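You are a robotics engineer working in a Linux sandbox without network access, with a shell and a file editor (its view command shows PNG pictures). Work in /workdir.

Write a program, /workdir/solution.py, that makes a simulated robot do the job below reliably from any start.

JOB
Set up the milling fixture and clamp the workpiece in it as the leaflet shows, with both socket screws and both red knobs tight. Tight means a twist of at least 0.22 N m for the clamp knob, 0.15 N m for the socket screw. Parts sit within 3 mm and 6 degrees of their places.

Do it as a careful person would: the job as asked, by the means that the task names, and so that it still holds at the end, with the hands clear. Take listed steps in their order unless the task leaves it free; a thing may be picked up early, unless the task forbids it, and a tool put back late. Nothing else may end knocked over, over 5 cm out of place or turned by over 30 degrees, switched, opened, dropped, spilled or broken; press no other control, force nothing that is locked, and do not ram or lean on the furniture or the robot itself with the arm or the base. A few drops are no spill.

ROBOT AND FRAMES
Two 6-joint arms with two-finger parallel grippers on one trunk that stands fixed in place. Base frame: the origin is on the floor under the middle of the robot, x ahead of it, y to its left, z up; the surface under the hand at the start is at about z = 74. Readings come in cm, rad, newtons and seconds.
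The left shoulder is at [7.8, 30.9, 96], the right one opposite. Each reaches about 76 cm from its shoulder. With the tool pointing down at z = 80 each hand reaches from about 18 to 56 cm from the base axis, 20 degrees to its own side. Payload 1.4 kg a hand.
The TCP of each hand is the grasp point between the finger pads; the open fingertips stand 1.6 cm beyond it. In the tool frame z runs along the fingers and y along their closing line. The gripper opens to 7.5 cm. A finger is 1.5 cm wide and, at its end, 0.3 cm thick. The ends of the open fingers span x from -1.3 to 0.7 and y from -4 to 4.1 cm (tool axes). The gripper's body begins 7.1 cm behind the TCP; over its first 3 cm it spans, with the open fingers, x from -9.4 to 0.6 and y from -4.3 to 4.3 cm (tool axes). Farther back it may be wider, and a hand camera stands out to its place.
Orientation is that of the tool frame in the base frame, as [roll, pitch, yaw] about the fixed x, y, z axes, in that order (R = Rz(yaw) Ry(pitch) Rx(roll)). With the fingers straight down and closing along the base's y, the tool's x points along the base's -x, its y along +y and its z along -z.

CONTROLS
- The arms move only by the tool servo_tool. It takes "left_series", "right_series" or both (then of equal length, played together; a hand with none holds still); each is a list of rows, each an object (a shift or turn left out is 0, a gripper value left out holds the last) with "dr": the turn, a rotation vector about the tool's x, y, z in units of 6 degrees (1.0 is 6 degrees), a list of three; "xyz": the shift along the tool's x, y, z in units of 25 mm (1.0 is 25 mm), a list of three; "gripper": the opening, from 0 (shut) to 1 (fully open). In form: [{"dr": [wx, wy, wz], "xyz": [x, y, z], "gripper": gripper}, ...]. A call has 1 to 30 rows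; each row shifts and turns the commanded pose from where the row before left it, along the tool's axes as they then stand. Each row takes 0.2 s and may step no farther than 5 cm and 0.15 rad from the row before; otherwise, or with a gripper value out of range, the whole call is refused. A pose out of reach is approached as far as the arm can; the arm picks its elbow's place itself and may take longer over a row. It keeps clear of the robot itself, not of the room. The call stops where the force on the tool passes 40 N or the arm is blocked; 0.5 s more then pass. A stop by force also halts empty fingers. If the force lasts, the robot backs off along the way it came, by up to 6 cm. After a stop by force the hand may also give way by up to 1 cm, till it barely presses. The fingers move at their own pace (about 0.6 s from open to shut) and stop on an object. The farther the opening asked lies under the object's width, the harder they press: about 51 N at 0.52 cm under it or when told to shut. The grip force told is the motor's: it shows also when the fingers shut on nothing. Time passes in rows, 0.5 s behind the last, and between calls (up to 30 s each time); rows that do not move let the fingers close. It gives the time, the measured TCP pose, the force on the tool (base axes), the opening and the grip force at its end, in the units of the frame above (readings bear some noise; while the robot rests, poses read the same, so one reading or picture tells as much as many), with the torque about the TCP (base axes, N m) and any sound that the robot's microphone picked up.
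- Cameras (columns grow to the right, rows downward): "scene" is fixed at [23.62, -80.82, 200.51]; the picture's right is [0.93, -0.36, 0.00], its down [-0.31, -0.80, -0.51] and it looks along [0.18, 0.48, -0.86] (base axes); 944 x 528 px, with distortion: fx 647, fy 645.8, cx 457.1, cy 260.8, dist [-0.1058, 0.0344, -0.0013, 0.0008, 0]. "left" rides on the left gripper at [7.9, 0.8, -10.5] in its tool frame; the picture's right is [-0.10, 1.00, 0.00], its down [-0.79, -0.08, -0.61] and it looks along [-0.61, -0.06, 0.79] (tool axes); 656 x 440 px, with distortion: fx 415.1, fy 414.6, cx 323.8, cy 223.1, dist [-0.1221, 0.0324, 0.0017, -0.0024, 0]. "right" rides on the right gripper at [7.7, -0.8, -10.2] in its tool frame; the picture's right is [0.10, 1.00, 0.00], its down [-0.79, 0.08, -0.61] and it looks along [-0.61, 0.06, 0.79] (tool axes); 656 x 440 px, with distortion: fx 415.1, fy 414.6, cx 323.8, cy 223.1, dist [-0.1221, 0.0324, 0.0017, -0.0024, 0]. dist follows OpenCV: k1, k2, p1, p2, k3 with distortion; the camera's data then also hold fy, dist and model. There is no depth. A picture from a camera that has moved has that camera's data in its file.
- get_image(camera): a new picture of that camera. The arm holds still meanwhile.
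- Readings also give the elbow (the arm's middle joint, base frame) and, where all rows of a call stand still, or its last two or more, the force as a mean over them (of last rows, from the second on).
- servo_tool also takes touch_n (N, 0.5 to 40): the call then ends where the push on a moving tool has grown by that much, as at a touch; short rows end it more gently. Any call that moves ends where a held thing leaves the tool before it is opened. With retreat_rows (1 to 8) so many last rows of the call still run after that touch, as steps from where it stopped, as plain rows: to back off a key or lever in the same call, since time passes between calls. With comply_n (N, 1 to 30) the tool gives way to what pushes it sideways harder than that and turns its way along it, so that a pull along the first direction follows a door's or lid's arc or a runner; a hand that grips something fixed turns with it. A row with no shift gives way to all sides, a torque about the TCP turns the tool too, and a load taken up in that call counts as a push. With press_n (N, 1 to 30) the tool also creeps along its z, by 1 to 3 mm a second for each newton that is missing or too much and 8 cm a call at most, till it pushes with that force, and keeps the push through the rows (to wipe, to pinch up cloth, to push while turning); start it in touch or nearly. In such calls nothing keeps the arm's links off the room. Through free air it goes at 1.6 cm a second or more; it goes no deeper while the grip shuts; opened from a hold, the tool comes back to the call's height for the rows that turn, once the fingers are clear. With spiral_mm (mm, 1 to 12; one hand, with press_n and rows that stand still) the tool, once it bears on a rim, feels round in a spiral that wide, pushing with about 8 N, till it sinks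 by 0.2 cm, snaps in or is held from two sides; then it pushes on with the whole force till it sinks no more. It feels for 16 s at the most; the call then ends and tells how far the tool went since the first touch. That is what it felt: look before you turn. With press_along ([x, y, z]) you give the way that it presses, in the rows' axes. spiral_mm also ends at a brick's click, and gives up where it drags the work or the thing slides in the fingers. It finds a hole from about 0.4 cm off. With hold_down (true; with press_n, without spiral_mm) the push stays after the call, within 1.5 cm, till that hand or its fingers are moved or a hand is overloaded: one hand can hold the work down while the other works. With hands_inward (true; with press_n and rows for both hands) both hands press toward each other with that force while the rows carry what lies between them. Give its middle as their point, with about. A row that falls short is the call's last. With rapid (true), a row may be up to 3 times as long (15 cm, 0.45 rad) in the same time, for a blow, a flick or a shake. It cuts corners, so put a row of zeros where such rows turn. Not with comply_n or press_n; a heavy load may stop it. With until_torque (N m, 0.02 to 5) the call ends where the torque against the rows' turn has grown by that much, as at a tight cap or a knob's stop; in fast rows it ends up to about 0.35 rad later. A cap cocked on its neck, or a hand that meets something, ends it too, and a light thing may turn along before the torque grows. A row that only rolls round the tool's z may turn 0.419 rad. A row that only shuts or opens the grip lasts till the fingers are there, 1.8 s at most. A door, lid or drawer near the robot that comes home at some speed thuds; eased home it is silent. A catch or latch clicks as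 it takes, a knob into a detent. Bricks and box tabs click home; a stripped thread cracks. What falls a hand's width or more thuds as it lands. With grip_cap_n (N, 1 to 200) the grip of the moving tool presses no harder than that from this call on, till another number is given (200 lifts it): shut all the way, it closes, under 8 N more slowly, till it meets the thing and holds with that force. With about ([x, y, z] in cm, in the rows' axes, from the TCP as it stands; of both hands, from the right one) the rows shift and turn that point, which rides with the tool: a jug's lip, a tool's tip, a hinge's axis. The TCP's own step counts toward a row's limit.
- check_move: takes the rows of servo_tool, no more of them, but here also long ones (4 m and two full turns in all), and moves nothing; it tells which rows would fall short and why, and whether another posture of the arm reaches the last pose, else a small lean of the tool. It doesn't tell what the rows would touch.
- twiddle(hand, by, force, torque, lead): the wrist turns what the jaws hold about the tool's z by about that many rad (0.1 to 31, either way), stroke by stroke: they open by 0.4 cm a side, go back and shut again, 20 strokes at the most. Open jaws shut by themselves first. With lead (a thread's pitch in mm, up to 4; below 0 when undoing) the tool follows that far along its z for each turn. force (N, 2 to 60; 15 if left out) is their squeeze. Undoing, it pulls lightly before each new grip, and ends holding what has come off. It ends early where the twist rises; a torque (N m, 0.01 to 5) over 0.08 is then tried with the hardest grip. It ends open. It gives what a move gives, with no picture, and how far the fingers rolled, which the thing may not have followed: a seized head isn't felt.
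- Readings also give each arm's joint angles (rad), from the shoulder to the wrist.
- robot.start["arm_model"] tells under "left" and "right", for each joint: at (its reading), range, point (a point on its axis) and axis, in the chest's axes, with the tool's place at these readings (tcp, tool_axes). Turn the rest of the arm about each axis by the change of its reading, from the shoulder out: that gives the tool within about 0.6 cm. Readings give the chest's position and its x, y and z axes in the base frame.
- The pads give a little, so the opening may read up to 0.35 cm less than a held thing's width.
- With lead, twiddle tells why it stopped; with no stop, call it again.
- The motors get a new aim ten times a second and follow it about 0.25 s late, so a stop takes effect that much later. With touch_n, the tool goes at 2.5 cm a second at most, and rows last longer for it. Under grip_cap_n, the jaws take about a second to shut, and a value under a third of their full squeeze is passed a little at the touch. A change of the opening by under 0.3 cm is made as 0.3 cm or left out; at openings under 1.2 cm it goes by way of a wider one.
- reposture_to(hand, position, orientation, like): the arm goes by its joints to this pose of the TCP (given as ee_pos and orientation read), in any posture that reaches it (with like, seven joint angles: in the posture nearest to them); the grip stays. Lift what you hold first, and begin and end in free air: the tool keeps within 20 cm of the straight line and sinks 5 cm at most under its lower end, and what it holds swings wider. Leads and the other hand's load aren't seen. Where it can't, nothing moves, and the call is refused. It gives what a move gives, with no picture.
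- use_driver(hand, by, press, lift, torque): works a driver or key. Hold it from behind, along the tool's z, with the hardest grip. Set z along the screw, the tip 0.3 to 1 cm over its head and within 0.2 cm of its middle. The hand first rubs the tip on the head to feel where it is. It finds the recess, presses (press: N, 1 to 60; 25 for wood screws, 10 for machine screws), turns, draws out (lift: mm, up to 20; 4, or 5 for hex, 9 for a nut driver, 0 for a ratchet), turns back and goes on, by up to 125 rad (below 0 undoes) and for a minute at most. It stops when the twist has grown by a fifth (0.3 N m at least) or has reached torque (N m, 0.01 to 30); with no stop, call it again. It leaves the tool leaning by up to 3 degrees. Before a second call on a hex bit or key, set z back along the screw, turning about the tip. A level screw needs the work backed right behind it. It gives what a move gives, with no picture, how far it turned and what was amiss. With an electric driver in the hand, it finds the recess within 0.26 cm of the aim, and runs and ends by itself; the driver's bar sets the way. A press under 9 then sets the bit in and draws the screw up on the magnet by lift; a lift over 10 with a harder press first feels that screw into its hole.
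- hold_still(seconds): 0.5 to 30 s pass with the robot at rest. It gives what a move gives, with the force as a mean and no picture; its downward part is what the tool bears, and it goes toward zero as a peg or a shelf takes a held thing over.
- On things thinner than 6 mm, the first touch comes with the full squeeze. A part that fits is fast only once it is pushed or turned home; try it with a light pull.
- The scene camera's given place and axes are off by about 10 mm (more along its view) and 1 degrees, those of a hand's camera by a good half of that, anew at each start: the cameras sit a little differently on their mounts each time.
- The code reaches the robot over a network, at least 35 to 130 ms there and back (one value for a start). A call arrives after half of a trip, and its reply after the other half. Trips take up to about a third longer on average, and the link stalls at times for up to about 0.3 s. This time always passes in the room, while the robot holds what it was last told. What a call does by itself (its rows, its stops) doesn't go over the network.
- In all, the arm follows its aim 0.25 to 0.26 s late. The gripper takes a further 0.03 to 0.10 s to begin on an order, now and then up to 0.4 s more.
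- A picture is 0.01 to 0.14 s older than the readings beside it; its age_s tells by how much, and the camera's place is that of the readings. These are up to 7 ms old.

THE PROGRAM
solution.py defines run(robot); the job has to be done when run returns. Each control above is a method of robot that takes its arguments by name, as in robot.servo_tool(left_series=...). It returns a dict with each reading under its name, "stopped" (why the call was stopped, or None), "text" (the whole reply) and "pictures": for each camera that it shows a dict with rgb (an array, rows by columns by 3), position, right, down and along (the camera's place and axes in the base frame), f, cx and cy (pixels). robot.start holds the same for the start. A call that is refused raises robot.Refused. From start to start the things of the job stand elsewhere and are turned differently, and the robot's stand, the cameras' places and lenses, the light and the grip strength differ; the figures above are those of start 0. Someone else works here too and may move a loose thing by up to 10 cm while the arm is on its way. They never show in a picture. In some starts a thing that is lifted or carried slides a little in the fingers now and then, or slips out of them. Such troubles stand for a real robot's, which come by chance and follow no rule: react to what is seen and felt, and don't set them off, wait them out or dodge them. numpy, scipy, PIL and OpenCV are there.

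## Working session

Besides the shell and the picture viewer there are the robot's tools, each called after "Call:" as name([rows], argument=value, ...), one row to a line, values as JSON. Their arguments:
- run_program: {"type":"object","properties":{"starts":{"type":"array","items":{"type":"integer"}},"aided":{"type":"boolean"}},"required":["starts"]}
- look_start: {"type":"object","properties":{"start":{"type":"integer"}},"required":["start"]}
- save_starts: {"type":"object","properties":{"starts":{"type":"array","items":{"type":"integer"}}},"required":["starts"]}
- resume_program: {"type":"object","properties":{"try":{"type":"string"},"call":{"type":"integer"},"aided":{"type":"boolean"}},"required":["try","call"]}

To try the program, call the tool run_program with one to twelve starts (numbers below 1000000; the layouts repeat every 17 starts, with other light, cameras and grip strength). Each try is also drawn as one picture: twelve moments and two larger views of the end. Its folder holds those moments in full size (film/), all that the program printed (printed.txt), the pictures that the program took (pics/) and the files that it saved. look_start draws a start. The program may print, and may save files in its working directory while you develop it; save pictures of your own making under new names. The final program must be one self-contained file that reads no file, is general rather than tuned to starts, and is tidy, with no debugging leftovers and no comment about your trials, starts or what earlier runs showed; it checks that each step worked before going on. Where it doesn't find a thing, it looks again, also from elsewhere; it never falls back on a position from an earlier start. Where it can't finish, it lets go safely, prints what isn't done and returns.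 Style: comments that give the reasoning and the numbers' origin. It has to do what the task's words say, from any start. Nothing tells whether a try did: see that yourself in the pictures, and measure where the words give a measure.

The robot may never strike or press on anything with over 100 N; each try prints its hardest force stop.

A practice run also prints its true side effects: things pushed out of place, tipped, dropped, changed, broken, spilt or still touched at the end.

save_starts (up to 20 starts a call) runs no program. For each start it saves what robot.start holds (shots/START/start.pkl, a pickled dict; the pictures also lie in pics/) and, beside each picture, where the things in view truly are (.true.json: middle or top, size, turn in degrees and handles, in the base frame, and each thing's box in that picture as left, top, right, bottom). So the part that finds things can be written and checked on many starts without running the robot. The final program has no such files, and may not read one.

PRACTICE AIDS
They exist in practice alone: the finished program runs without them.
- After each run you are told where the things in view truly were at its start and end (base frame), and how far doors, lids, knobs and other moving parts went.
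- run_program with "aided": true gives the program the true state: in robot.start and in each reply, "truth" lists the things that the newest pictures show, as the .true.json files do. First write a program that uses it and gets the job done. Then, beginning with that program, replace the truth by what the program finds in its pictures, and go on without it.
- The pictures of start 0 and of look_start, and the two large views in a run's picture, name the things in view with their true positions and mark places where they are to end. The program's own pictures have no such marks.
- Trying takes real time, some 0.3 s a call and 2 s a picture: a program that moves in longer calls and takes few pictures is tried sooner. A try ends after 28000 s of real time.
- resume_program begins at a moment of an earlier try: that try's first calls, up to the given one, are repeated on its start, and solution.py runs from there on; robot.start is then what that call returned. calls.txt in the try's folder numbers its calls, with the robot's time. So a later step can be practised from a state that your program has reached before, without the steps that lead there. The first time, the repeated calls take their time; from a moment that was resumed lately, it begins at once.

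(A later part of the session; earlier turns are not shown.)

```bash
cd /workdir && cat dev/src/78_moves.py
```

```text
# --------------------------------------------------------------------------- planning a part's way to its seat

TAKE_GAPE, LEAVE_GAPE = 1.4, .7     # how much wider than the part the fingers are, coming and going
RELAY_COST = 6.


def hover(shape, T):
    """How far over its grip the hand looks at a part: with the fingertips well over its top."""
    return max(3.5, np.ptp(apply(T, shape.points)[:, 2]) + 1.2)


def toll(shape, T):
    """The cost of putting a part down: on a narrow foot it is easily knocked over."""
    up = T[..., 2, 2]
    return RELAY_COST + 3 * (up > .9) * (shape.pieces[0].half[0] < .6) + 5 * (abs(up) > .9) * (shape is SCREW)


def reach(arm, places):
    return norm((places - apply(arm.stand, [arm.chain.base]))[..., :2])


class Move:
    """An arm brings a thing from the pose `start` to `end`, which may be a seat's.

    `grip` is the tool's pose in the thing's frame, `width` the thing's between the fingers.
    """

    def __init__(self, thing, start, arm, grip, width, end, seat=None, gape=TAKE_GAPE):
        self.thing, self.start, self.end, self.seat = thing, start, end, seat
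        self.arm, self.grip, self.width, self.gape = arm, grip, width, gape


class Slide(Move):
    """A fingertip slides a thing by a `stroke` over the table, its aim `press` cm too low."""

    def __init__(self, thing, arm, tool, opening, end, stroke, press):
        super().__init__(thing, thing.T, arm, inv(thing.T) @ tool, opening, end)
        self.stroke, self.press = stroke, press


class Stop:
    """A pose in which a part may be taken or left, with the cost of each arm's grips there."""

    def __init__(self, cell, shape, T, thing=None, seat=None):
        self.cell, self.shape, self.T, self.thing, self.seat = cell, shape, T, thing, seat
        self.own = np.concatenate([grips.costs for _ in cell.arms for grips in GRIPS[shape]])
        self.rate(bool(thing or seat))

    def rate(self, exactly, without=()):
        gape, rises = TAKE_GAPE, np.array([0, .7, 1]) * hover(self.shape, self.T)
        if self.seat:
            gape, rises = LEAVE_GAPE, np.linspace(0, self.seat.entry - self.T[2, 3] + 1, 3)
        rated = [stances(arm, grips, self.T, gape, self.cell.obstacles(arm, (self.thing, *without)) if exactly else None, rises)
                 for arm in self.cell.arms for grips in GRIPS[self.shape]]
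        self.costs, self.twins = map(np.concatenate, zip(*rated))
        self.exact = exactly

    def move(self, index, end=None, seat=None):
        """The move that starts here with one of the grips."""
        start = self.twins[index]
        for arm, grips in itertools.product(self.cell.arms, GRIPS[self.shape]):
            if index < len(grips.poses):
                return Move(self.thing, start, arm, grips.poses[index], grips.width, end, seat)
            index -= len(grips.poses)


def sources(cell, things, worst):
    """The stops at which things can be taken at a cost under `worst`.

    Failing that, the pads may meet a round one that lies 18 degrees askew; shutting, they square it up.
    """
    def usable(stops):
        for stop in stops:
            stop.costs[stop.costs > worst] = np.inf
        return [stop for stop in stops if np.isfinite(stop.costs).any()]

    return (usable([Stop(cell, thing.shape, thing.T, thing) for thing in things])
            or usable([Stop(cell, thing.shape, about(thing.middle, turn(2, rad(angle))) @ thing.T, thing)
                       for thing in things if not thing.shape.folds and abs(thing.T[2, 2]) < .9 for angle in (18, -18)]))


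def table_spots(cell, shape, step, without=()):
    """Places on the table that have room for a shape, and how much (up to 5 cm)."""
    spots = corners(np.arange(-16, 18, step), np.arange(-50, 51, step), [TABLE])
    room = np.min([thing.distance(spots + .5 * EZ) for thing in cell.obstacles(cell.arms[0], without)], 0) - shape.radius
    rolling = (spots[:, 0] - (TABLE_MIDDLE - TABLE_HALF)[0]) / 2 - 2 if shape not in FLAT else np.inf      # toward the table's edge
    return spots[room > 1], np.minimum(np.minimum(room, rolling), 5)[room > 1]


def awkwardness(arm, places):
    """At about 39 cm from its shoulder a hand can lean the most ways."""
    return .25 * np.maximum(abs(reach(arm, places) - 39), 3)


def relay_spots(cell, shape):
    """Roomy places on the table: one handy for each arm, and two for both."""
    spots, room = table_spots(cell, shape, 1.)
    awkward, chosen = [awkwardness(arm, spots) for arm in cell.arms], []
    for bother in (*awkward, np.maximum(*awkward), np.maximum(*awkward)):
        chosen.append(spots[(room - bother).argmax()])
        room[norm(spots - chosen[-1]) < 5] = -np.inf
    return chosen


def plan(cell, seat, starts):
    """The first move of the cheapest way from one of the stops to a seat, or None.

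    Where no single grip suits both ends, the part is put down in between, up to three times:
    for the other arm, or to be turned. Those stops are rated roughly until a plan uses them.
    """
    shape = seat.shape
    goal, relays = Stop(cell, shape, seat.at(seat.lowest), starts[0].thing, seat), []
    if min((start.costs + goal.own + goal.costs).min() for start in starts) > RELAY_COST + 7:
        relays = [Stop(cell, shape, shape.resting(R, spot)) for spot in relay_spots(cell, shape) for R in shape.attitudes(15)]
    stops = [goal] + relays
    tolls = np.array([0] + [toll(shape, stop.T) for stop in relays])
    while True:
        costs = np.array([stop.costs for stop in stops])
        onward, after = np.r_[0, np.full(len(relays), np.inf)], np.zeros(len(stops), int)
        for _ in range(4):
            leave = costs + (tolls + onward)[:, None]       # the cost from leaving it there with each grip
            where, rest = leave.argmin(0), leave.min(0) + goal.own
            grip = (costs + rest).argmin(1)
            onward[1:], after[1:] = (costs + rest).min(1)[1:], where[grip][1:]
        start = min(starts, key=lambda start: (start.costs + rest).min())
        index = (start.costs + rest).argmin()
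        if np.isinf(start.costs[index] + rest[index]):
            return None
        chain = [where[index]]
        while chain[-1] and len(chain) < 5:
            chain.append(after[chain[-1]])
        rough = [stops[k] for k in chain if not stops[k].exact]
        if not rough:
            DEV['plan'] = f'cost {start.costs[index] + rest[index]:.1f} r{len(chain) - 1}'
            return start.move(index, stops[chain[0]].twins[index], stops[chain[0]].seat)
        for stop in rough:
            stop.rate(True, [start.thing])


def landings(cell, move):
    """Poses on the table in which a move's part can be left, held as it is; the best first, with their costs."""
    arm, shape = move.arm, move.thing.shape
    spots, room = table_spots(cell, shape, 3., [move.thing])
    # A screw taken from its head can't be laid quite flat; it falls the last 24 degrees.
    rests = shape.rests + ([turn(1, rad(105))] if shape is SCREW and move.start[2, 2] < -.9 else [])
    lying = np.concatenate([twins(shape, shape.resting(R, np.zeros(3))) for R in shape.attitudes(15, rests)])
    ends = shifted(lying, spots[:, None])
    tools = ends @ move.grip
    slack = np.minimum(*(arm.slack(arm.angles(shifted(tools, rise * EZ))) for rise in (0, hover(shape, lying[0]))))
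    cost = ((np.min([awkwardness(either, spots) for either in cell.arms], 0) - room)[:, None] + toll(shape, lying)
            + np.where((slack > .04) & (tools[..., 2, 2] < -.3), .12 / np.maximum(slack, .04), np.inf))
    best = cost.ravel().argsort()[:min(np.isfinite(cost).sum(), 1500)]
    if not len(best):
        return []
    ends, tools = ends.reshape(-1, 4, 4)[best], tools.reshape(-1, 4, 4)[best]
    balls, things = hand_balls(min(move.width + TAKE_GAPE, FULL_OPENING), move.width), cell.obstacles(arm, [move.thing])
    cost = cost.ravel()[best] + np.maximum(*(cramp(arm, shifted(tools, rise * EZ), balls, things) for rise in (.2, 2.5)))
    return [(cost[k], ends[k]) for k in cost.argsort() if np.isfinite(cost[k])]


def fetch(cell, starts):
    """A move that only brings a part to a handier place on the table, or None."""
    options = []
    for start in starts:
        costs = start.costs + start.own
        count = min(np.isfinite(costs).sum(), 120)
        for index in costs.argsort()[:count:count // 8 + 1]:
            move = start.move(index)
            for cost, move.end in landings(cell, move)[:1]:
                options.append((cost + costs[index], move))
    DEV['plan'] = 'fetch'
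    return min(options, key=lambda option: option[0], default=(0, None))[1]


def leanings(arm, place, leans, rolls):
    """Tool axes for a hand that works at a place, leaning outward and rolled by so many degrees."""
    outward = place - apply(arm.stand, [arm.chain.base])[0]
    return attitude(*corners(np.arctan2(outward[1], outward[0]) + rad(np.arange(-48, 49, 12)), rad(leans), rad(rolls)).T)


def snatch(cell, thing):
    """A move that fetches a standing peg from beyond the reach of a square grip, or None.

    A hand that is rolled can lean farther before its body meets the table. Its fingers then
    come down slanting, and so wider open, and tip the peg by up to 40 degrees as they shut.
    """
    grips, gape, options = GRIPS[thing.shape][0], 2.4, []
    collar, balls = apply(thing.T, [[0, 0, grips.top - .2]])[0], hand_balls(grips.width + gape)
    for arm, x in itertools.product(cell.arms, (0, .3)):
        R = leanings(arm, collar, np.arange(50, 67, 2), np.arange(-60, 61, 3))
        tools = pose(collar - R @ [x, 0, 1], R)
        slack, slant = arm.slack(arm.angles(tools)), abs(R[:, 2, 1])
        for k in np.nonzero((slack > .04) & (slant < .65))[0]:
            way = shifted(tools[k], np.outer(np.arange(0, 5, .5), EZ))
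            cost = .12 / slack[k] + 3 * slant[k] + cramp(arm, way, balls, cell.obstacles(arm, [thing])).max()
            if np.isfinite(cost) and (room := clearance(apply(way, balls[:, :3]), balls[:, 3], [thing]).min()) > .1:
                tipped = about(collar, rot(unit(np.cross(R[k, :, 1], EZ)) * np.arcsin(R[k, 2, 1]))) @ thing.T
                options.append((cost + .4 / room, Move(thing, tipped, arm, inv(tipped) @ tools[k], grips.width, None, gape=gape)))
    for _, move in sorted(options, key=lambda option: option[0])[:5]:
        for _, move.end in landings(cell, move)[:1]:
            DEV['plan'] = 'snatch %.1f' % min(o[0] for o in options)
            return move
    return None


def remoteness(cell, shape, T, things):
    """A rating of how hard a part is to get at, which also holds where it can't be gripped.

    It counts how far out the wrist has to be, with the hand leaning up to 50 degrees, and
    how deep other things stand in the cone that the leaning hand fills.
    """
    tools = np.concatenate([(twins(shape, T)[:, None] @ grips.poses[::7]).reshape(-1, 4, 4) for grips in GRIPS[shape]])
    awry = np.maximum(tools[:, 2, 2] + .64, abs(tools[:, 2, 1]) - .1)
    wrists = apply(tools[awry <= max(awry.min(), 0)], [[0, 0, -20]])
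    far, arm = min(((reach(arm, wrists).min(), arm) for arm in cell.arms), key=lambda x: x[0])
    back, lengths = unit(level(apply(arm.stand, [arm.chain.base])[0, :2] - T[:2, 3])), np.arange(4, 17, 2)
    cone = T[:3, 3] + np.outer(lengths, unit(back + EZ))
    return .4 * max(far, 38) - clearance(cone[None], .5 * lengths, things, -np.inf, 0)[0]


def dragged(thing, point, way, facing=None):
    """A thing's poses, cm by cm, while a point of it is taken straight along `way`.

    The table's friction acts near its rim, so it swings round like a trailer. On a side
    with the inward normal `facing`, a finger slips once its push slants by 35 degrees.
    """
    poses = [thing.T]
    for travelled in range(14):
        lever = level((point + travelled * way - apply(poses[-1], [thing.shape.middle])[0])[:2])
        swing = np.cross(lever, way)[2] / ((.8 * thing.shape.radius) ** 2 + lever @ lever)
        if facing is not None:
            if unit(way - swing * np.cross(EZ, lever)) @ facing < .82:
                break
            facing = turn(2, swing) @ facing
        poses.append(shifted(about(point + travelled * way, turn(2, swing)) @ poses[-1], way))
    return poses


def shoves(thing):
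    """Ways to slide a thing: price, spots for the fingertips, direction, pressure (cm) and the thing's poses.

    Pushing from behind is the surest. What is too far for that is hooked by its largest hole; so far
    out, the arm presses with only 1 to 2 N for each cm that its aim lies too low.
    """
    shape, points = thing.shape, apply(thing.T, thing.shape.points)
    sides = ConvexHull(points[:, :2]).equations
    for way in circle(24):
        for x, y, radius in shape.holes[:1] if shape in FLAT else ():
            point = apply(thing.T, [[x, y, shape.height]]) + max(radius - .8, 0) * way
            yield 3, point, way, 5 if shape is WORKPIECE else 2.2, dragged(thing, point[0], way)
        across = np.cross(EZ, way)
        for share in (-.6, 0, .6) if shape.radius > 3 else (0,):
            start = level(thing.middle[:2], TABLE) + share * ((points - thing.middle) @ across).max() * across
            slopes = np.minimum(sides[:, :2] @ way[:2], -1e-9)
            depths = np.where(slopes < -1e-6, -sides @ [*start[:2], 1] / slopes, -np.inf)
            point, facing = start + depths.max() * way, -level(sides[depths.argmax(), :2])
            yield 0, point - np.outer([1, 1.7, 2.5], way), way, 0, dragged(thing, point, way, facing if shape.radius > 3 else None)


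def sliding_grip(cell, arm, opening, thing, spots, end):
    """The cost, first pose and stroke of the hand whose lower fingertip goes best from one of the spots to `end`."""
    R = leanings(arm, thing.middle, np.r_[0:30:10, 30:66:4], np.arange(-120, 121, 15))
    tools, strokes = pose(spots[:, None] - lowest_corner(R, opening), R).reshape(-1, 4, 4), np.repeat(end - spots, len(R), 0)
    shares = np.linspace(1, 0, int(norm(strokes).max() / 2.5) + 2, endpoint=False)
    stages = [shifted(tools, .2 * EZ + step) for step in (0, hover(thing.shape, thing.T) * EZ, *np.multiply.outer(shares, strokes))]
    slack = np.min([arm.slack(arm.angles(stage)) for stage in stages], 0)
    cost = .5 * norm(strokes) - .5 * norm(strokes[0]) + 2 + 2 * tools[:, 2, 2] + np.where(slack > .02, .08 / np.maximum(slack, .02), np.inf)
    for k, stage in enumerate(stages):
        if (open := np.isfinite(cost)).any():
            cost[open] += cramp(arm, stage[open], hand_balls(opening), cell.obstacles(arm, [thing] * (k > 1))) * 2 / len(stages)
    return cost.min(), tools[cost.argmin()], strokes[cost.argmin()]


def slide_plan(cell, thing):
    """A move that slides or turns a part on the table so that it is easier to take, or None."""
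    shape, things, options = thing.shape, cell.obstacles(cell.arms[0], [thing]), []
    for price, spots, way, press, poses in shoves(thing):
        X = apply(np.array(poses), shape.skin[::3])
        room = np.minimum(clearance(X, np.zeros(X.shape[1]), things, -np.inf, 4), (TABLE_HALF - abs(X[..., :2] - TABLE_MIDDLE)).min((1, 2)) - 5)
        free = np.cumprod(room >= min(room[0] - .2, 1.2)).sum() - 1
        lengths = (8, 14) if press else (3, 6, 9, 14)        # a hook needs some way to take hold
        for length in {min(length, free) for length in lengths if free >= lengths[0]}:
            been = sum(norm(gap(poses[length], T) * [1, 1, 0, 8, 8, 8]) < 3 for T in cell.slid_from)
            rating = price + remoteness(cell, shape, poses[length], things) - .4 * room[length] + .05 * length + 3 * been
            options.append((rating, spots, spots[0] + (length + .5) * way, press, poses[length]))
    moves = []
    for rating, spots, end, press, T in sorted(options, key=lambda option: option[0]):
        if len(moves) > 25 or any(total < rating + 3 for total, _ in moves):
            break
        for arm in cell.arms:
            # An open finger reaches round a tall thing, beside the hand; a hook takes the shut ones.
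            for opening in (0,) if press else (0, FULL_OPENING):
                cost, tool, stroke = sliding_grip(cell, arm, opening, thing, spots, end)
                if np.isfinite(cost):
                    ease = min(Stop(cell, shape, T, thing).costs.min(), 10)
                    moves.append((rating + cost + ease + 2 * bool(opening), Slide(thing, arm, tool, opening, T, stroke, press)))
                    break
    DEV['plan'] = 'slide %.1f' % min([m[0] for m in moves], default=0)
    return min(moves, key=lambda option: option[0], default=(0, None))[1]
```

```bash
cd /workdir && ls runs | tail -14; cat dev/lg.sh; W=150 dev/lg.sh 044_start77 | head -250
```

```text
042_start70
042_start71
042_start74
042_start76
043_start72
043_start73
043_start75
043_start77
043_start78
043_start79
043_start80
043_start82
043_start91
044_start77
#!/bin/bash
# dev/lg.sh RUN [from-call] [to-call]
awk -v a=${2:-0} -v b=${3:-99999} '($1+0>=a && $1+0<=b)' /workdir/runs/$1/dev.txt | sed -E 's/array//g; s/np.float64//g; s/ +/ /g; s/\[ /[/g; s/([^0-9])0\./\1./g; s/ \]/]/g' | cut -c1-${W:-170}
 394 675 == ck 394 setting block
 399 690 sight socket screw left fetch lean 35 q [.77 .71 .58] off [-.01 .02 .22] ERR[-.01 .02 .22] y74 t0 #1
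 407 704 grip miss [.13 -.08 .02] opening 1.16
 411 710 unscrewed [True True True False False False] 2.66
 416 722 hand .00 [. . .] reg 0 .00 [-.01 .01 .] at ERR[-.65 -.07 .05] y-76 t78 #2
 419 726 laid [-.06 .26 .05 .01 -. .]
 429 743 sight setting block left cost 4.1 r0 lean 35 q [.84 .79 .46] off [-.01 -.02 .] ERR[.05 -.05 .] y104 t0 #3
 443 763 grip miss [.24 -.05 .25] opening 2.35
 449 771 hand .94 [-.05 -.04 -.62] reg 148 .67 [-.53 .19 .04] at [-.94 .36 .17] ERR[-.02 -.13 -.03] y90 t1 #4
 455 778 poise 6 [-. -.02] [-.8 -1.1 -.] 1.54
 457 780 hand .81 [.01 -.05 -.52] reg 171 .68 [-.47 .18 -.] at [.65 -.18 1.42] ERR[.01 -.06 .02] y90 t3 #5
 473 799 poise 15 [.21 .06] [-.1 -.5 .3] 1.77
 475 801 hand .95 [-.01 .02 -.21] reg 73 .33 [-.67 .05 -.07] at [-.58 -.01 .27] ERR[.03 -.31 -.03] y90 t1 #6
 489 818 poise 14 [.09 .05] [-.3 .1 -.] .14
 490 820 probe [.04 -. -.07] [-2.4 .7 6.7]
 492 821 hand .90 [. -.02 -.3] reg 0 .00 [-.67 .05 -.07] at ERR[.22 -.42 -.1] y90 t0 #7
 494 823 hand .92 [-. . -.01] reg 50 .22 [-.67 .05 -.07] at [.12 .06 -.1] ERR[.22 -.43 -.1] y90 t0 #8
 494 823 square [.13 .31 .] .33
 509 842 hand .92 [-.05 .08 -.1] reg 35 .16 [-.67 .05 -.07] at [.42 -.19 -.03] ERR[.72 -.38 -.03] y90 t1 #9
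 509 842 square [.43 -.12 .] .06
 511 845 STOPPED stopped in row 1 (left hand): the arm was blocked (hand on something outside); the commanded pose is now the measured one
 511 845 TROUBLE the hand met something on its way
 518 859 hand .71 [-.03 .09 .47] reg 0 .00 [-.02 . -.] at ERR[-.38 -.36 .12] y-90 t3 #10
 520 863 laid [.1 .16 .24 -.01 -.01 .01]
 530 877 sight setting block left cost 2.4 r0 lean 23 q [.85 .85 .34] off [-.02 -.08 -.1] ERR[-.53 -.31 -.1] y-90 t0 #11
 538 889 grip miss [-.11 .13 .19] opening 2.35
 544 901 hand .80 [.08 -.22 1.8] reg 119 .89 [-.37 .19 .1] at [-.3 .26 1.52] ERR[-.01 -.02 .12] y-90 t0 #12
 557 917 poise 13 [-.04 -.03] [.2 .7 .1] .81
 558 919 probe [.14 -.39 .16] [-4.2 2.2 1.8]
 559 920 down [1.38 -.7 .19] [-.3 1.1 4.3]
 561 922 hand .74 [-.01 .02 .19] reg 0 .00 [-.37 .19 .1] at ERR[.54 -.26 .11] y-90 t3 #13
 563 924 hand .79 [-.01 .01 -.01] reg 7 .08 [-.37 .19 .1] at [1.37 -.8 .19] ERR[.54 -.27 .09] y-90 t3 #14
 563 924 square [1.39 -.74 .] -.11
 581 945 hand .62 [. .08 .4] reg 95 .87 [-.65 .33 .05] at [-.24 -.13 .14] ERR[.05 -.02 -.16] y-90 t1 #15
 581 945 square [-.24 -.09 .] .09
 589 954 hand .63 [.1 -.11 .09] reg 88 .85 [-.58 .41 .04] at [-.24 -.12 -.06] ERR[.06 -.01 -.16] y-90 t2 #16
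 589 954 square [-.24 -.14 .] .23
 599 968 check .93 [.1 -.58] -.77 ERR[-. -.08 .] y-91 t0 #17
 602 972 check .89 [.09 -.55] -1.02 ERR[-.01 -.05 .] y-91 t0 #18
 606 978 check .88 [.06 -.56] -.82 ERR[-.04 -.06 .] y-91 t0 #19
 611 986 sight setting block left cost 4.7 r0 lean 23 q [.82 .78 .55] off [.03 .05 -.1] ERR[-.01 -.01 -.1] y-91 t0 #20
 622 1003 grip miss [-.11 .37 .34] opening 2.35
 628 1011 hand .81 [-.01 .01 -2.46] reg 129 .91 [-.48 .24 .1] at [-.35 .13 .89] ERR[-.04 -.01 -.01] y-89 t0 #21
 644 1030 poise 15 [-.07 .05] [-.2 .2 .] 1.80
 646 1032 hand .87 [-. . -.15] reg 134 .94 [-.3 .23 .08] at [1.1 -.26 1.62] ERR[.06 .05 -.08] y-90 t5 #22
 656 1044 poise 10 [-.07 -.01] [.6 -.6 -.2] .30
 658 1046 hand .77 [. .02 .49] reg 127 .98 [-.27 .25 -.] at [.03 -.11 .13] ERR[.01 -.02 -.07] y-90 t3 #23
 668 1058 poise 10 [-.03 -.] [.5 -.2 .1] 1.26
 669 1060 probe [.35 -.19 .56] [-2.2 1.1 -.4]
 670 1063 probe [.09 -.09 -.07] [2.2 .3 2.1]
 672 1064 hand .79 [-.02 -.02 -1.6] reg 0 .00 [-.27 .25 -.] at ERR[.16 .14 -.14] y-90 t2 #24
 674 1066 hand .73 [-.02 .01 -.52] reg 113 .92 [-.36 .18 .08] at [-.03 -.2 .04] ERR[.07 .06 -.06] y-90 t2 #25
 674 1066 square [-.02 -.2 .] .22
 688 1083 hand .86 [.04 -.05 .15] reg 123 .95 [-.27 .26 .13] at [.06 -.07 .18] ERR[.05 .04 -.02] y-90 t4 #26
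 688 1083 square [.06 -.05 .] .21
 695 1093 check .87 [.13 .03] .82 ERR[.03 .03 .] y-89 t0 #27
 695 1093 == ck 695 socket screw
 701 1106 sight socket screw left cost 5.4 r0 lean 33 q [.78 .77 .26] off [.04 .03 .01] ERR[-.61 -.01 .11] y-76 t81 #28
 708 1116 grip miss [.19 .06 .04] opening 1.05
 714 1128 hand .00 [. . .] reg 47 .77 [-.15 .09 .06] at [-.34 .19 1.67] ERR[-.02 .27 .27] y61 t4 #29
 719 1134 poise 5 [.05 .02] [-.6 -.8 -.] 1.68
 721 1136 hand .00 [. . .] reg 60 .85 [-.09 .18 -.] at [.77 .01 1.7] ERR[.01 .33 .3] y60 t6 #30
 729 1145 poise 8 [-.06 .01] [-1.5 .1 -.1] 1.92
 730 1148 probe [.12 .02 1.77] [-4.3 .1 3.1] S[.1 -.3 1.6]t6 B[.1 . -.]y1t0
 731 1150 again [.1 -.03 1.77] [-2.9 .4 2.9] S[.1 -.4 1.6]t7 B[-1.2 -1. -.]y-20t0
 735 1154 hand .00 [. . .] reg 7 .11 [-.09 .18 -.] at [. .14 1.61] ERR[.03 .37 .21] y61 t7 #31
 740 1160 poise 5 [-.02 .02] [.1 .1 .2] 1.53
 741 1163 probe [.22 -.04 1.66] [-3.1 1.1 2.9] S[.2 -.4 1.6]t6 B[-1.3 -1.1 -.]y-19t0
 742 1165 again [.2 -.09 1.64] [-1.9 .5 4.5] S[.2 -.5 1.6]t6 B[-1.3 -1.1 -.]y-19t0
 745 1168 hand .00 [. . .] reg 6 .12 [-.09 .18 -.] at [.47 -.11 2.18] ERR[.04 .39 .18] y61 t6 #32
 752 1176 poise 7 [.01 .01] [-.4 -1.4 .2] 2.10
 753 1179 probe [.04 .28 1.59] [-3.2 -.2 1.4] S[.1 -.2 1.6]t7 B[-1.3 -1.1 -.]y-19t0
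 754 1181 again [.14 .24 1.54] [-3.4 .3 1.8] S[.2 -.2 1.6]t7 B[-1.3 -1.1 -.]y-19t0
 758 1185 hand .00 [. . .] reg 2 .04 [-.09 .18 -.] at [-.06 .39 1.62] ERR[-.08 .41 .22] y62 t7 #33
 762 1190 poise 4 [-. .01] [-.5 .1 .] 2.09
 764 1192 hand .00 [. . .] reg 1 .02 [-.09 .18 -.] at [.84 -.38 2.11] ERR[-.02 .34 .11] y62 t7 #34
 767 1195 poise 3 [.02 -.03] [-.5 .1 -.1] 2.06
 768 1198 probe [.23 -.36 1.63] [-.1 1.2 1.8] S[.2 -.8 1.6]t7 B[-1.3 -1.2 -.]y-19t0
 769 1200 again [.2 -.52 1.61] [-2.2 1.1 3.4] S[.2 -.9 1.6]t7 B[-1.4 -1.3 -.]y-19t0
 772 1203 hand .00 [. . .] reg 1 .03 [-.09 .18 -.] at [.29 -.81 2.03] ERR[.1 .43 .13] y62 t8 #35
 777 1209 poise 5 [.02 -.01] [.2 -.2 -.] 1.39
 779 1211 hand .00 [. . .] reg 5 .07 [-.09 .18 -.] at [.51 .35 1.43] ERR[-.04 .35 .13] y62 t6 #36
 782 1215 poise 3 [.02 -.02] [.4 .1 .1] 1.42
 783 1217 probe [-.02 .37 1.57] [-1.1 1.5 2.2] S[-. -.1 1.6]t6 B[-1.4 -1.3 -.]y-19t0
 784 1219 again [-.1 .21 1.59] [-.6 1.1 3.1] S[-.1 -.2 1.6]t7 B[-1.4 -1.5 -.]y-19t0
 786 1221 TROUBLE the socket screw won't go in
 791 1232 hand .00 [. . .] reg 0 .00 [-.01 .02 -.] at ERR[-.43 -.14 .29] y-4 t74 #37
 793 1236 laid [.14 .14 .35 . -.01 .]
 801 1249 block .78 [-1.47 -1.49] 1.00 ERR[-.06 .01 .05] y-109 t0 #38
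 801 1249 TROUBLE the setting block doesn't stay in its place
 801 1249 == ck 801 setting block
 806 1258 sight setting block left cost 3.5 r0 lean 30 q [.83 .77 .51] off [-.04 .02 .07] ERR[-.08 .04 .07] y-109 t0 #39
 812 1269 grip miss [-.19 -.09 -.16] opening 5.92
 818 1277 hand .96 [-.1 -.03 -.82] reg 125 .76 [.06 -.04 .13] at [-.47 .35 .63] ERR[.03 -.05 .03] y-90 t1 #40
 820 1280 poise 2 [.04 .01] [-.3 -.1 .1] .98
 822 1281 hand .99 [.02 -.03 .11] reg 105 .64 [-. -.07 .1] at [.23 -.21 .83] ERR[.01 .01 .03] y-90 t1 #41
 827 1288 poise 5 [-.01 -.01] [-.5 -.2 .1] .59
 828 1290 probe [-.01 -.05 .07] [-4. 1.8 2.1]
 830 1291 hand .84 [.01 -.02 -.05] reg 0 .00 [-. -.07 .1] at ERR[-.06 -.09 .01] y-90 t1 #42
 832 1293 hand .83 [. -.01 .02] reg 115 .72 [.03 . .12] at [-.02 -.02 .12] ERR[-.03 -.01 .02] y-90 t1 #43
 832 1293 square [.21 -.03 .] -.06
 839 1302 hand .93 [.1 -.17 -.12] reg 123 .74 [.03 -.03 .14] at [-.21 -.17 .13] ERR[-. -.05 .03] y-90 t2 #44
 839 1302 square [.04 -.18 .] -.45
 847 1312 hand .95 [.13 -.21 -.07] reg 123 .74 [. -.02 .12] at [-.25 -.1 .12] ERR[.06 -.08 .02] y-90 t2 #45
 847 1312 square [-.02 -.11 .] -.26
 865 1336 check .94 [-.33 .] -.46 ERR[-.03 . .] y-90 t0 #46
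 869 1345 check .89 [-.31 -.01] -.30 ERR[-.01 -.01 .] y-90 t0 #47
 872 1351 check .88 [-.33 -.01] -.39 ERR[-.03 -.01 .] y-90 t0 #48
 878 1366 sight setting block left cost 3.6 r0 lean 23 q [.82 .77 .57] off [. .08 -.05] ERR[-.03 .07 -.05] y-90 t0 #49
 884 1375 grip miss [-.03 .38 .21] opening 2.35
 890 1383 hand .81 [.09 -.12 1.42] reg 128 .90 [-.55 .23 -.01] at [-.31 .08 1.75] ERR[-.01 -. .14] y-90 t0 #50
 895 1390 poise 5 [-.02 .02] [.4 -.1 .] .46
 896 1392 probe [.21 -.37 .11] [1.2 1.1 4.4]
 898 1393 hand .70 [. .02 .34] reg 0 .00 [-.55 .23 -.01] at ERR[.22 -.25 .02] y-90 t1 #51
 900 1395 hand .67 [. -. .02] reg 92 .87 [-.72 .46 .03] at [.06 -.24 .17] ERR[.05 -.03 .07] y-90 t1 #52
 900 1395 square [.07 -.19 .] -.07
 920 1419 hand .68 [.13 -.13 1.02] reg 8 .07 [-.72 .46 .03] at [-.11 -.25 .17] ERR[.3 -.14 .17] y-90 t0 #53
 920 1419 square [-.1 -.2 .] .04
 941 1445 hand .84 [.12 -.14 .2] reg 9 .08 [-.72 .46 .03] at [1.36 -.73 1.79] ERR[.3 -.12 .19] y-89 t5 #54
 941 1445 square [1.55 -.14 .] .10
 964 1475 check .90 [-.74 -.52] -4.79 ERR[-.04 -.02 .] y-95 t0 #55
 967 1480 check .94 [-.73 -.53] -4.89 ERR[-.03 -.03 .] y-95 t0 #56
 970 1484 check .92 [-.74 -.54] -5.06 ERR[-.04 -.04 .] y-95 t0 #57
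 975 1492 sight setting block left cost 5.0 r0 lean 30 q [.89 .83 .54] off [-.06 -.02 .08] ERR[-.1 -.05 .08] y-95 t0 #58
 980 1501 grip miss [.32 .08 .27] opening 5.92
 986 1509 hand .98 [-.04 .02 -.66] reg 124 .74 [.01 .03 .11] at [-.06 .17 1.19] ERR[.03 -.02 .09] y-90 t0 #59
 989 1513 poise 3 [-. -.04] [-.3 -.3 -.] 1.49
 990 1515 probe [-.22 -.01 .1] [-1.3 1.2 1.9]
 992 1517 hand .75 [-.06 .07 -.24] reg 0 .00 [.01 .03 .11] at ERR[.07 -.06 .03] y-90 t0 #60
 994 1518 hand .79 [. -. .02] reg 128 .72 [-. .05 .12] at [-.13 -.04 .04] ERR[.06 -.03 .04] y-90 t0 #61
 994 1518 square [-.06 -.04 .] -.29
1001 1529 check .94 [-.2 -.04] .10 ERR[-. -.04 .] y-90 t0 #62
1001 1529 == ck 1001 socket screw
1007 1540 sight socket screw left cost 6.6 r0 lean 33 q [.76 .76 .29] off [-.16 -.12 .01] ERR[-.51 -.29 .11] y-2 t81 #63
1014 1550 grip miss [.07 .05 .18] opening 1.16
1020 1562 hand .00 [. . .] reg 53 .79 [-.06 .12 .07] at [-.98 .11 1.19] ERR[-.05 .09 .29] y74 t1 #64
1025 1568 poise 5 [-.01 .02] [.1 -.8 .3] 1.13
1027 1570 hand .00 [. . .] reg 62 .95 [-.08 .16 -.03] at [.14 -.08 1.04] ERR[-.01 .02 .24] y74 t2 #65
1027 1570 poise 0 [-.01 .01] [.1 -.8 -.] 1.04
1028 1572 probe [-.24 -.01 1.1] [-2.9 .5 .4] S[-.2 -.1 .9]t1 B[-.2 . -.]y0t0
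1030 1575 stair 1 [-.15 -.15 .97] [-1. .3 .4] S[-.2 -.2 .8]t1 B[-.2 -.1 -.]y-1t0
1032 1578 stair 1 [-.24 -.01 .5] [-1.4 -.3 .3] S[-.2 -.1 .3]t1 B[-.2 -.1 -.]y-1t0
1034 1580 hand .00 [. . .] reg 192 .85 [-.05 .2 .01] at [-.23 -.04 -1.04] ERR[-.05 .04 .26] y74 t1 #66
1038 1585 stair 3 [.23 -.06 .56] [-2.7 -.4 .3] S[.2 -.2 .3]t2 B[-. -.1 -.]y-4t0
1040 1586 hand .00 [. . .] reg 201 .90 [-.01 .24 .03] at [.23 -.13 -1.03] ERR[-.02 .05 .26] y75 t2 #67
1042 1589 stair 1 [.14 .12 .45] [-3.2 .3 .1] S[.1 . .2]t1 B[.1 .1 -.]y0t0
1044 1590 hand .00 [. . .] reg 186 .85 [.06 .31 -.02] at [.15 -.01 -1.12] ERR[.01 -.05 .27] y73 t1 #68
1049 1597 let go S[-. . -.1]t0 B[.1 .1 -.]y0t0
1051 1598 check .73 [.01 .] .00 ERR[.01 . -.] y74 t0 #69
1054 1604 block .93 [-. .08] 1.00 ERR[-.11 -.02 .14] y-90 t0 #70
1054 1604 == ck 1054 socket screw
1062 1637 sight socket screw right cost 19.4 r1 lean 39 q [.69 .69 .27] off [-.21 -.1 .04] ERR[6.58 -10.41 -2.76] y74 t0 #71
1068 1647 grip miss [.05 . .06] opening 1.05
1073 1656 hand .00 [. . .] reg 0 .00 [.02 .01 .03] at ERR[-16.9 -7.43 -1.83] y74 t0 #72
1075 1660 laid [-.1 .05 .09 -. . .]
1089 1689 sight socket screw left cost 6.3 r0 lean 39 q [.77 .77 .45] off [.51 -.06 .1] ERR[-16.19 -7.42 -2.69] y74 t0 #73
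1095 1698 grip miss [-.14 .03 .07] opening 1.16
1101 1710 hand .82 [.05 -.07 3.01] reg 117 .91 [.11 -.06 .05] at [-.17 .23 1.72] ERR[-.08 -3.42 3.42] y74 t0 #74
1105 1716 poise 4 [.01 -.] [.6 -. .1] 1.82
1107 1717 hand .81 [-.01 -. .22] reg 103 .91 [.1 -.13 -.03] at [.61 -.26 1.73] ERR[.59 -3.85 3.43] y74 t0 #75
1115 1727 poise 8 [-.07 .01] [.9 .4 .1] 1.75
1116 1730 probe [.01 -.09 1.35] [-.4 -.2 2.1] S[-. 3.6 -.1]t0 B[-. .1 -.]y0t0
1120 1735 stair 3 [-.01 .15 .71] [-1.4 .3 1.6] S[-. 3.6 -.1]t0 B[-.1 .2 -.]y-3t0
1122 1738 stair 1 [-.03 .05 .16] [-.4 -.2 .9] S[-. 3.6 -.1]t0 B[-. .2 -.]y-2t0
1124 1739 hand .00 [. . .] reg 166 .79 [.06 . .11] at [-.08 .16 -1.37] ERR[-.07 -3.46 .33] y74 t0 #76
1127 1743 stair 2 [.02 -.08 .44] [.4 .3 -.9] S[-. 3.6 -.1]t0 B[-. .1 -.]y-2t0
1129 1744 hand .00 [. . .] reg 168 .81 [.06 .02 .08] at [.01 -.08 -1.26] ERR[.02 -3.69 .44] y74 t0 #77
1134 1751 let go S[-. 3.6 -.1]t0 B[-. .1 -.]y-1t0
1136 1752 check .67 [-. -.01] .00 ERR[-. -3.61 -.] y74 t0 #78
1139 1758 block .87 [-.03 .15] 1.00 ERR[-.02 .04 .06] y-91 t0 #79
1139 1758 == ck 1139 catch
1139 1758 sweep socket screw left 114 lean 42
1161 1791 pull .00 .11 [3.7 -2.6 -3.5] True
1163 1795 stroke .2 o 1.19 [-.]
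1167 1800 == ck 1167 end
99999 CPU 78 rss 361 LOG:11/175 checkpoint:0/7 sources:3/108 fetch:4/98 landings:5/10 route:9/42 send:4/527 register:8/66 recognise:8/27 fit_in_hand:4
```

```bash
cd /workdir && cat dev/src/10_chain.py dev/data.py dev/rec.py dev/e13.py
```

```text
# --------------------------------------------------------------------------- arm geometry

class Chain:
    """Closed-form kinematics of one arm, with lengths taken from robot.start["arm_model"].

    The angles used here are the same for both arms: heading, three pitches in the arm's
    plane, a swing out of that plane and the roll. The last two axes meet in one point.
    """

    def __init__(self, model, chest):
        real = [i for i, a in enumerate(model["axis"]) if norm(np.array(a)) > .5]
        point = np.array(model["point"])[real] + chest
        axis = unit(np.array(model["axis"])[real])
        tool = pose(model["tcp"] + chest, rot(rotvec(np.array(model["tool_axes"]).T)))
        self.base = np.r_[point[0, :2], point[1, 2]]
        wrist = point[4] + axis[4] * ((point[5] - point[4]) @ axis[4])
        self.lengths = norm(np.diff([self.base, *point[1:4], wrist], axis=0))
        self.wrist = apply(inv(tool), [wrist])[0]
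        now = self.angles(tool)
        sign = np.sign((self.axes(now)[1] * axis).sum(1))
        ends = now[:, None] + sign[:, None] * (np.array(model["range"])[real]
                                               - np.array(model["at"])[real, None])
        self.low, self.high = ends.min(1), ends.max(1)
        self.low[2] = .2        # the elbow stays bent: stretched, a pose no longer fixes its angle

    def joints(self, q):
        """Shoulder, elbow, wrist-pitch and wrist points for the angles q (... x 6)."""
        lean = np.cumsum(q[..., 1:4], -1)
        zero = np.zeros(q.shape[:-1] + (1,))
        out = self.lengths[0] + np.concatenate([zero, np.cumsum(self.lengths[1:] * np.sin(lean), -1)], -1)
        up = np.concatenate([zero, np.cumsum(self.lengths[1:] * np.cos(lean), -1)], -1)
        return self.base + np.stack([out * np.cos(q[..., :1]), out * np.sin(q[..., :1]), up], -1)

    def tool(self, q):
        R = (turn(2, q[..., 0]) @ turn(1, q[..., 1:4].sum(-1) - np.pi)
             @ turn(0, q[..., 4]) @ turn(2, q[..., 5]) @ DOWN)
        return pose(self.joints(q)[..., 3, :] - R @ self.wrist, R)

    def angles(self, T):
        """The elbow-up angles for tool poses T; the elbow is 0 where they lie too far."""
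        offset, upper, fore, last = self.lengths
        w = apply(T, [self.wrist])[..., 0, :] - self.base
        heading = np.arctan2(w[..., 1], w[..., 0])
        M = turn(2, -heading) @ T[..., :3, :3] @ DOWN
        pitch = np.arctan2(M[..., 0, 2], M[..., 2, 2])
        out = norm(w[..., :2]) - offset + last * np.sin(pitch)
        up = w[..., 2] + last * np.cos(pitch)
        elbow = np.arccos(np.clip((out ** 2 + up ** 2 - upper ** 2 - fore ** 2) / (2 * upper * fore), -1, 1))
        shoulder = np.arctan2(out, up) - np.arctan2(fore * np.sin(elbow), upper + fore * np.cos(elbow))
        return np.stack([heading, shoulder, elbow, pitch + np.pi - shoulder - elbow,
                         np.arcsin(np.clip(-M[..., 1, 2], -1, 1)),
                         np.arctan2(M[..., 1, 0], M[..., 1, 1])], -1)

    def raised(self, q, rise):
        """The angles with the hand `rise` cm higher; drawn in or tipped where they must be."""
        _, upper, fore, _ = self.lengths
        out = upper * np.sin(q[..., 1]) + fore * np.sin(q[..., 1] + q[..., 2])
        up = upper * np.cos(q[..., 1]) + fore * np.cos(q[..., 1] + q[..., 2]) + rise
        bend = np.clip((out ** 2 + up ** 2 - upper ** 2 - fore ** 2) / (2 * upper * fore), -.9, 1)
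        elbow = np.maximum(np.arccos(bend), np.minimum(q[..., 2], .3))
        along, across = upper + fore * np.cos(elbow), fore * np.sin(elbow)
        shoulder = np.arccos(np.clip(up / np.hypot(along, across), -1, 1)) - np.arctan2(across, along)
        pitch = np.clip(q[..., 1:4].sum(-1) - shoulder - elbow, np.minimum(q[..., 3], self.low[3] + .1),
                        np.maximum(q[..., 3], self.high[3] - .1))
        q = np.array(np.broadcast_to(q, elbow.shape + (6,)))
        q[..., 1:4] = np.stack([shoulder, elbow, pitch], -1)
        return q

    def slack(self, q):
        """How far the joint nearest to its end still is from it (rad).

        The reach that the elbow has left goes with the square of its angle.
        """
        return np.minimum(np.minimum(q - self.low, self.high - q).min(-1), (q[..., 2] ** 2 - .04) / 2)

    def axes(self, q):
        """A point on each joint's axis, and its direction."""
        P = self.joints(q)
        plane = turn(2, q[0]) @ turn(1, q[1:4].sum() - np.pi)
        return (np.array([self.base, P[0], P[1], P[2], P[3], P[3]]),
                np.array([EZ, plane[:, 1], plane[:, 1], plane[:, 1], plane[:, 0],
                          (plane @ turn(0, q[4]))[:, 2]]))

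    def jacobian(self, q, point):
        """Speed of a point of the hand (cm) and its turning, for each joint's speed."""
        at, along = self.axes(q)
        return np.vstack([np.cross(along, point - at).T, along.T])

    def levers(self, q):
        """How far the arm's weight hangs out beyond each pitch joint (m); it loads the gears."""
        lean = np.cumsum(q[..., 1:4], -1)
        reach = self.lengths[1:] * np.sin(lean) / 100
        hand = reach[..., 2] * (1 + 1.3 * np.cos(q[..., 4]))
        zero = 0 * hand
        return np.stack([zero, 1.4 * reach[..., 0] + reach[..., 1] + .6 * hand,
                         reach[..., 1] + .6 * hand, .6 * hand,
                         .06 * np.sin(q[..., 4]) * np.cos(lean[..., 2]), zero], -1)


from replay import *
import json
from sol import *
import sol
EX,EY=np.eye(3)[:2]
np.set_printoptions(precision=2, suppress=True, linewidth=200)
def shot(f):
    j=json.load(open(f[:-4]+'.json')); j['rgb']=cv2.imread(f)[:,:,::-1].copy(); return j
def load(d):
    r=Replay(d); c=Cell(r); V,truth=pickle.load(open(d+'/views.pkl','rb')); views=[]
    for v in V:
        arm=c.arms[v['side']=='left']; w=View(arm,shot(v['file'])); w.links,w.opening=v['links'],v['opening']; w.file=v['file']; views.append(w)
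    return c,views,truth
def grid(ims,n):
    ims=list(ims)
    while len(ims)%n: ims.append(ims[0]*0)
    return np.vstack([np.hstack(ims[i:i+n]) for i in range(0,len(ims),n)])
def save(f,im): cv2.imwrite(f,np.clip(im,0,255).astype(np.uint8)[:,:,::-1])
def calibrated(d):
    """cell with a calibration like the program's (cached), views"""
    c,views,truth=load(d); f=d+'/cal.pkl'
    if os.path.exists(f):
        c.calibration.sights,c.calibration.tips,c.calibration.values=pickle.load(open(f,'rb')); c.calibration.misses(c.calibration.values)
    else:
        for arm in c.arms:
            own=[v for v in views if v.arm is arm]
            if len(own)<8: continue
            c.calibration.tips[arm.side]=fingertip_pixels(own[:13])
            for v in own[:26]:
                if len(c.calibration.sights[arm.side])<13: c.learn_from(v)
            c.calibration.solve()
        pickle.dump((c.calibration.sights,c.calibration.tips,c.calibration.values),open(f,'wb'))
    return c,views
def crop(v,p,half,n=240):
    """upright virtual close-up of point p, +-half cm"""
    C=v.camera; z=unit(p-C[:3,3]); x=np.cross(z,EZ); x=unit(x) if norm(x)>.05 else EY; y=np.cross(z,x)
    g=np.linspace(-half,half,n); X=p+g[None,:,None]*x+g[:,None,None]*y
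    U=v.project(X.reshape(-1,3)).reshape(n,n,2).astype(np.float32)
    return cv2.remap(v.rgb,U,None,cv2.INTER_CUBIC)
SH={'rest button':BUTTON,'heel post':POST,'shoulder pin':PIN,'tooling ball':BALL,'socket screw':SCREW,'thick washer':WASHER,'clamp knob':KNOB,'setting block':BLOCK,'aluminum workpiece':WORKPIECE,'strap clamp':STRAP,'plug block':PLUG_BLOCK,'key block':KEY_BLOCK,'yellow hex key':KEY}
def true_things(s):
    from truth import truth
    out=[]
    for t in truth(s):
        if t['name'] not in SH: continue
        sh=SH[t['name']]; R=turn(2,rad(t['yaw']+180*(sh is STRAP)))@turn(1,rad(t['tilt']))
        out.append(Thing(sh,pose(t['c']-R@sh.middle,R)))
    return out
def overlay(v,camera,things,p,half,n=240,gamma=.7,others=()):
    z=unit(p-camera[:3,3]); x=np.cross(z,EZ); x=unit(x) if norm(x)>.05 else EY; y=np.cross(z,x)
    g=np.linspace(-half,half,n); X=p+g[None,:,None]*x+g[:,None,None]*y
    U=v.pixels(apply(inv(camera),X.reshape(-1,3))).reshape(n,n,2).astype(np.float32)
    im=(255*(cv2.remap(v.rgb,U,None,cv2.INTER_CUBIC)/255.)**gamma).astype(np.uint8)
    for t in things:
        X=shown_edges(v,t,others)[0]-camera[:3,3]; X=X/(X@z)[:,None]*norm(p-camera[:3,3])
        for a,b in np.c_[X@x,X@y]: 
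            i,j=int(round((b/half+1)*(n-1)/2)),int(round((a/half+1)*(n-1)/2))
            if 0<=i<n-1 and 0<=j<n-1: im[i:i+2,j:j+2]=(255,0,255)
    return im
def ck(run,n):
    return loads(open(f'/workdir/runs/{run}/ck_{n}.pkl','rb').read())
def vw(run,k):
    return loads(open(f'/workdir/runs/{run}/v_{k}.pkl','rb').read())
def drawn(view,things,extra=None,txt='',size=(260,220)):
    im=cv2.resize(view.rgb,None,fx=2,fy=2,interpolation=cv2.INTER_CUBIC); im=(255*(im/255.)**.7).astype(np.uint8)
    for t in things:
        for u,v in shown_edges(view,t)[1]*2+.5: im[max(int(v),0):int(v)+2,max(int(u),0):int(u)+2]=(255,0,255)
    if extra is not None:
        for u,v in view.project(extra[view.shows(extra)])*2+.5: im[max(int(v),0):int(v)+2,max(int(u),0):int(u)+2]=(0,255,0)
    u,v=(view.project([things[0].middle])[0]*2).astype(int); a,b=size
    u,v=np.clip(u,a,im.shape[1]-a),np.clip(v,b,im.shape[0]-b)
    im=np.ascontiguousarray(im[v-b:v+b,u-a:u+a]); cv2.putText(im,txt,(5,20),0,.6,(255,255,0),2); return im
import pickle, time, os, sys, traceback, io
np.set_printoptions(precision=2, suppress=True, linewidth=200)
class Rec:
    """dev only: logs replies"""
    def __init__(self, robot, first=0):
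        self.r=robot; self.Refused=robot.Refused; self.start=robot.start; self.log=[]; self.last=robot.start; self.first=first; self.pics=0; DEV['robot']=self
    def __getattr__(self, name):
        if name.startswith('__') or name in ('r','log'): raise AttributeError(name)
        def call(**k):
            try: x=getattr(self.r,name)(**k)
            except self.Refused as e:
                self.log.append((name,k,'REFUSED '+str(e))); LOG('REFUSED',name,e); raise
            y={a:b for a,b in x.items() if a!='pictures'}
            y['pictures']={c:{a:b for a,b in p.items() if a!='rgb'} for c,p in (x.get('pictures') or {}).items()}
            self.log.append((name,k,y))
            if 't' in x: self.last=x
            self.reply=x
            if x.get('stopped'): LOG('    STOPPED',x['stopped'])
            return x
        return call
    @property
    def n(self): return self.first+sum(not isinstance(x[2],str) for x in self.log)
    def dump(self):
        pickle.dump((dict(self.start),self.log),open('log.pkl','wb')); open('dev.txt','w').write('\n'.join(DEV['lines'])+'\n')
DEV={'lines':[],'robot':None,'pic':0}
def _names():
    out={}
    for k,v in globals().items():
        if isinstance(v,Shape) or (isinstance(v,type) and v.__module__==Shape.__module__): out[id(v)]=k
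    return out
def dumps(x):
    names=_names(); f=io.BytesIO()
    class P(pickle.Pickler):
        def persistent_id(self,o):
            if isinstance(o,Rec): return 'ROBOT'
            if isinstance(o,View): o.__dict__.pop('image',None); o.__dict__.pop('open',None)
            return names.get(id(o))
    P(f).dump(x); return f.getvalue()
def loads(b,robot=None):
    class U(pickle.Unpickler):
        def persistent_load(self,k): return robot if k=='ROBOT' else globals()['Arm' if k=='_c' else k]
    return U(io.BytesIO(b)).load()
def checkpoint(x,tag=''):
    n=DEV['robot'].n; open(f'ck_{n}.pkl','wb').write(dumps(x)); LOG(f'== ck {n} {tag}')
def LOG(*a,view=None,things=()):
    r=DEV['robot']
    if r is None: return
    line=f"{r.n:4d} {r.last.get('t',0):6.0f} "+' '.join(f'{x:.2f}' if isinstance(x,float) else str(x) for x in a)
    if view is not None:
        DEV['pic']+=1; tr=TRUTH(things[0]) if things else None
        if tr is not None: line+=f" ERR{(things[0].middle-tr[0]).round(2)} y{tr[1]:.0f} t{tr[2]:.0f}"; view.truth=tr
        line+=f" #{DEV['pic']}"
        im=cv2.resize(view.rgb,None,fx=2,fy=2,interpolation=cv2.INTER_CUBIC); im=(255*(im/255.)**.7).astype(np.uint8)
        for t in things:
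            for u,v in shown_edges(view,t)[1]*2+.5: im[max(int(v),0):int(v)+2,max(int(u),0):int(u)+2]=(255,0,255)
        u,v=(view.project([things[0].middle])[0]*2).astype(int) if things else view.size
        u,v=np.clip(u,260,im.shape[1]-260),np.clip(v,220,im.shape[0]-220)
        im=np.ascontiguousarray(im[v-220:v+220,u-260:u+260]); cv2.putText(im,f"#{DEV['pic']}",(5,20),0,.7,(255,255,0),2)
        cv2.imwrite(f"o_{DEV['pic']}.jpg",im[:,:,::-1])
        open(f"v_{DEV['pic']}.pkl",'wb').write(dumps((view,things)))
    DEV['lines'].append(line)
def guarded(robot,f):
    try: f()
    except Exception as e: LOG(traceback.format_exc()[-900:]); print(repr(e))
    finally: robot.dump()
def KEEP(name,x):
    if DEV['robot'] is not None: open(f"{name}_{DEV['robot'].n}.pkl",'wb').write(dumps(x))
def resumed(robot,run,n):
    robot=Rec(robot,n); c=loads(open(f'/workdir/runs/{run}/ck_{n}.pkl','rb').read(),robot); DEV['cell']=c; return robot,c
ORIGIN={0:(47,-5),1:(47,5),2:(42,-15),3:(52,-10),4:(42,-10),5:(42,-5),6:(52,-5),7:(47,-10),8:(47,-15),9:(52,0),10:(47,-5),11:(47,5),12:(52,-10),14:(52,-10),13:(42,-5),15:(42,0),16:(47,0)}
def TRUTH(thing):
    """true middle (plate frame), yaw, tilt of the nearest thing of that kind"""
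    r=DEV['robot']; t=r.reply.get('truth') if r and hasattr(r,'log') and r.log else None
    if not t: return None
    t=t['things'] if isinstance(t,dict) else t
    c=DEV.get('cell'); o=-c.arms[0].stand[:3,:3].T@c.arms[0].stand[:3,3]
    o=min((np.r_[x-.3,y,76] for x,y in ORIGIN.values()),key=lambda p:norm(p-o))
    own=[(np.array(x['centre'])-o,x['yaw'],x['tilt']) for x in t if x['name'].split()[-1]==thing.shape.name.split()[-1] and ('block' not in x['name'] or x['name']==thing.shape.name)]
    return min(own,key=lambda x:norm(x[0]-thing.middle)) if own else None
def auto(robot,*options):
    """resume from whichever (run, call) has this start's readings"""
    for run,n in options:
        st,log=pickle.load(open(f'/workdir/runs/{run}/log.pkl','rb')); rs=[x[2] for x in log if not isinstance(x[2],str)]
        first=int(open(f'/workdir/runs/{run}/dev.txt').read().split()[-1]) if 0 else 0
        if any('t' in r and abs(r['t']-robot.start['t'])<.3 and norm(np.subtract(r['left_ee_pos'],robot.start['left_ee_pos']))+norm(np.subtract(r['right_ee_pos'],robot.start['right_ee_pos']))<.5 for r in rs if 't' in robot.start): return resumed(robot,run,n)
    raise KeyError(list(robot.start))
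def BOTH(seat):
    """true screw and block, from the seat"""
    a=TRUTH(Thing(SCREW,seat.at(.3))); b=TRUTH(Thing(BLOCK,pose(level(TAPPED_HOLES.mean(0)))))
    s=f'S{a[0]-level(seat.T[:2,3])-1.5*EZ}t{a[2]:.0f}' if a else ''
    return s+(f' B{(b[0]-level(TAPPED_HOLES.mean(0),.8))}y{wrap(b[1]-90,180):.0f}t{b[2]:.0f}' if b else '')
def KEEP(name,x):
    if DEV['robot'] is not None and name=='search' and DEV.setdefault('kept',0)<4: DEV['kept']+=1; open(f"{name}_{DEV['robot'].n}.pkl",'wb').write(dumps(x))
_run=run
def run(robot):
    if robot.start.get('t',1)==0:
        robot=Rec(robot); return guarded(robot,lambda:_run(robot))
    robot,c=resumed(robot,*eval(open('/workdir/dev/from.txt').read()))
    def job():
        c.work(); checkpoint(c,'end'); c.stand_clear(); c.report()
    guarded(robot,job)
CPU={}
def timed(f,name):
    def g(*a,**k):
        t=time.process_time()
        try: return f(*a,**k)
        finally: c=CPU.setdefault(name,[0,0]); c[0]+=time.process_time()-t; c[1]+=1
    return g
for _n in 'survey find_leaflet plan sources slide_plan fetch recognise register fit_in_hand route landings LOG checkpoint match_holes'.split(): globals()[_n]=timed(globals()[_n],_n)
for _c,_ns in ((Cell,'viewpoints'),(Turner,'best_sweep'),(Calibration,'solve'),(Arm,'send')):
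    for _n in _ns.split(): setattr(_c,_n,timed(getattr(_c,_n),_n))
_dump=Rec.dump
def _d(self):
    import resource
    DEV['lines'].append('99999 CPU %.0f rss %d '%(time.process_time(),resource.getrusage(0).ru_maxrss/1024)+' '.join(f'{k}:{v[0]:.0f}/{v[1]}' for k,v in CPU.items())); _dump(self)
Rec.dump=_d
```

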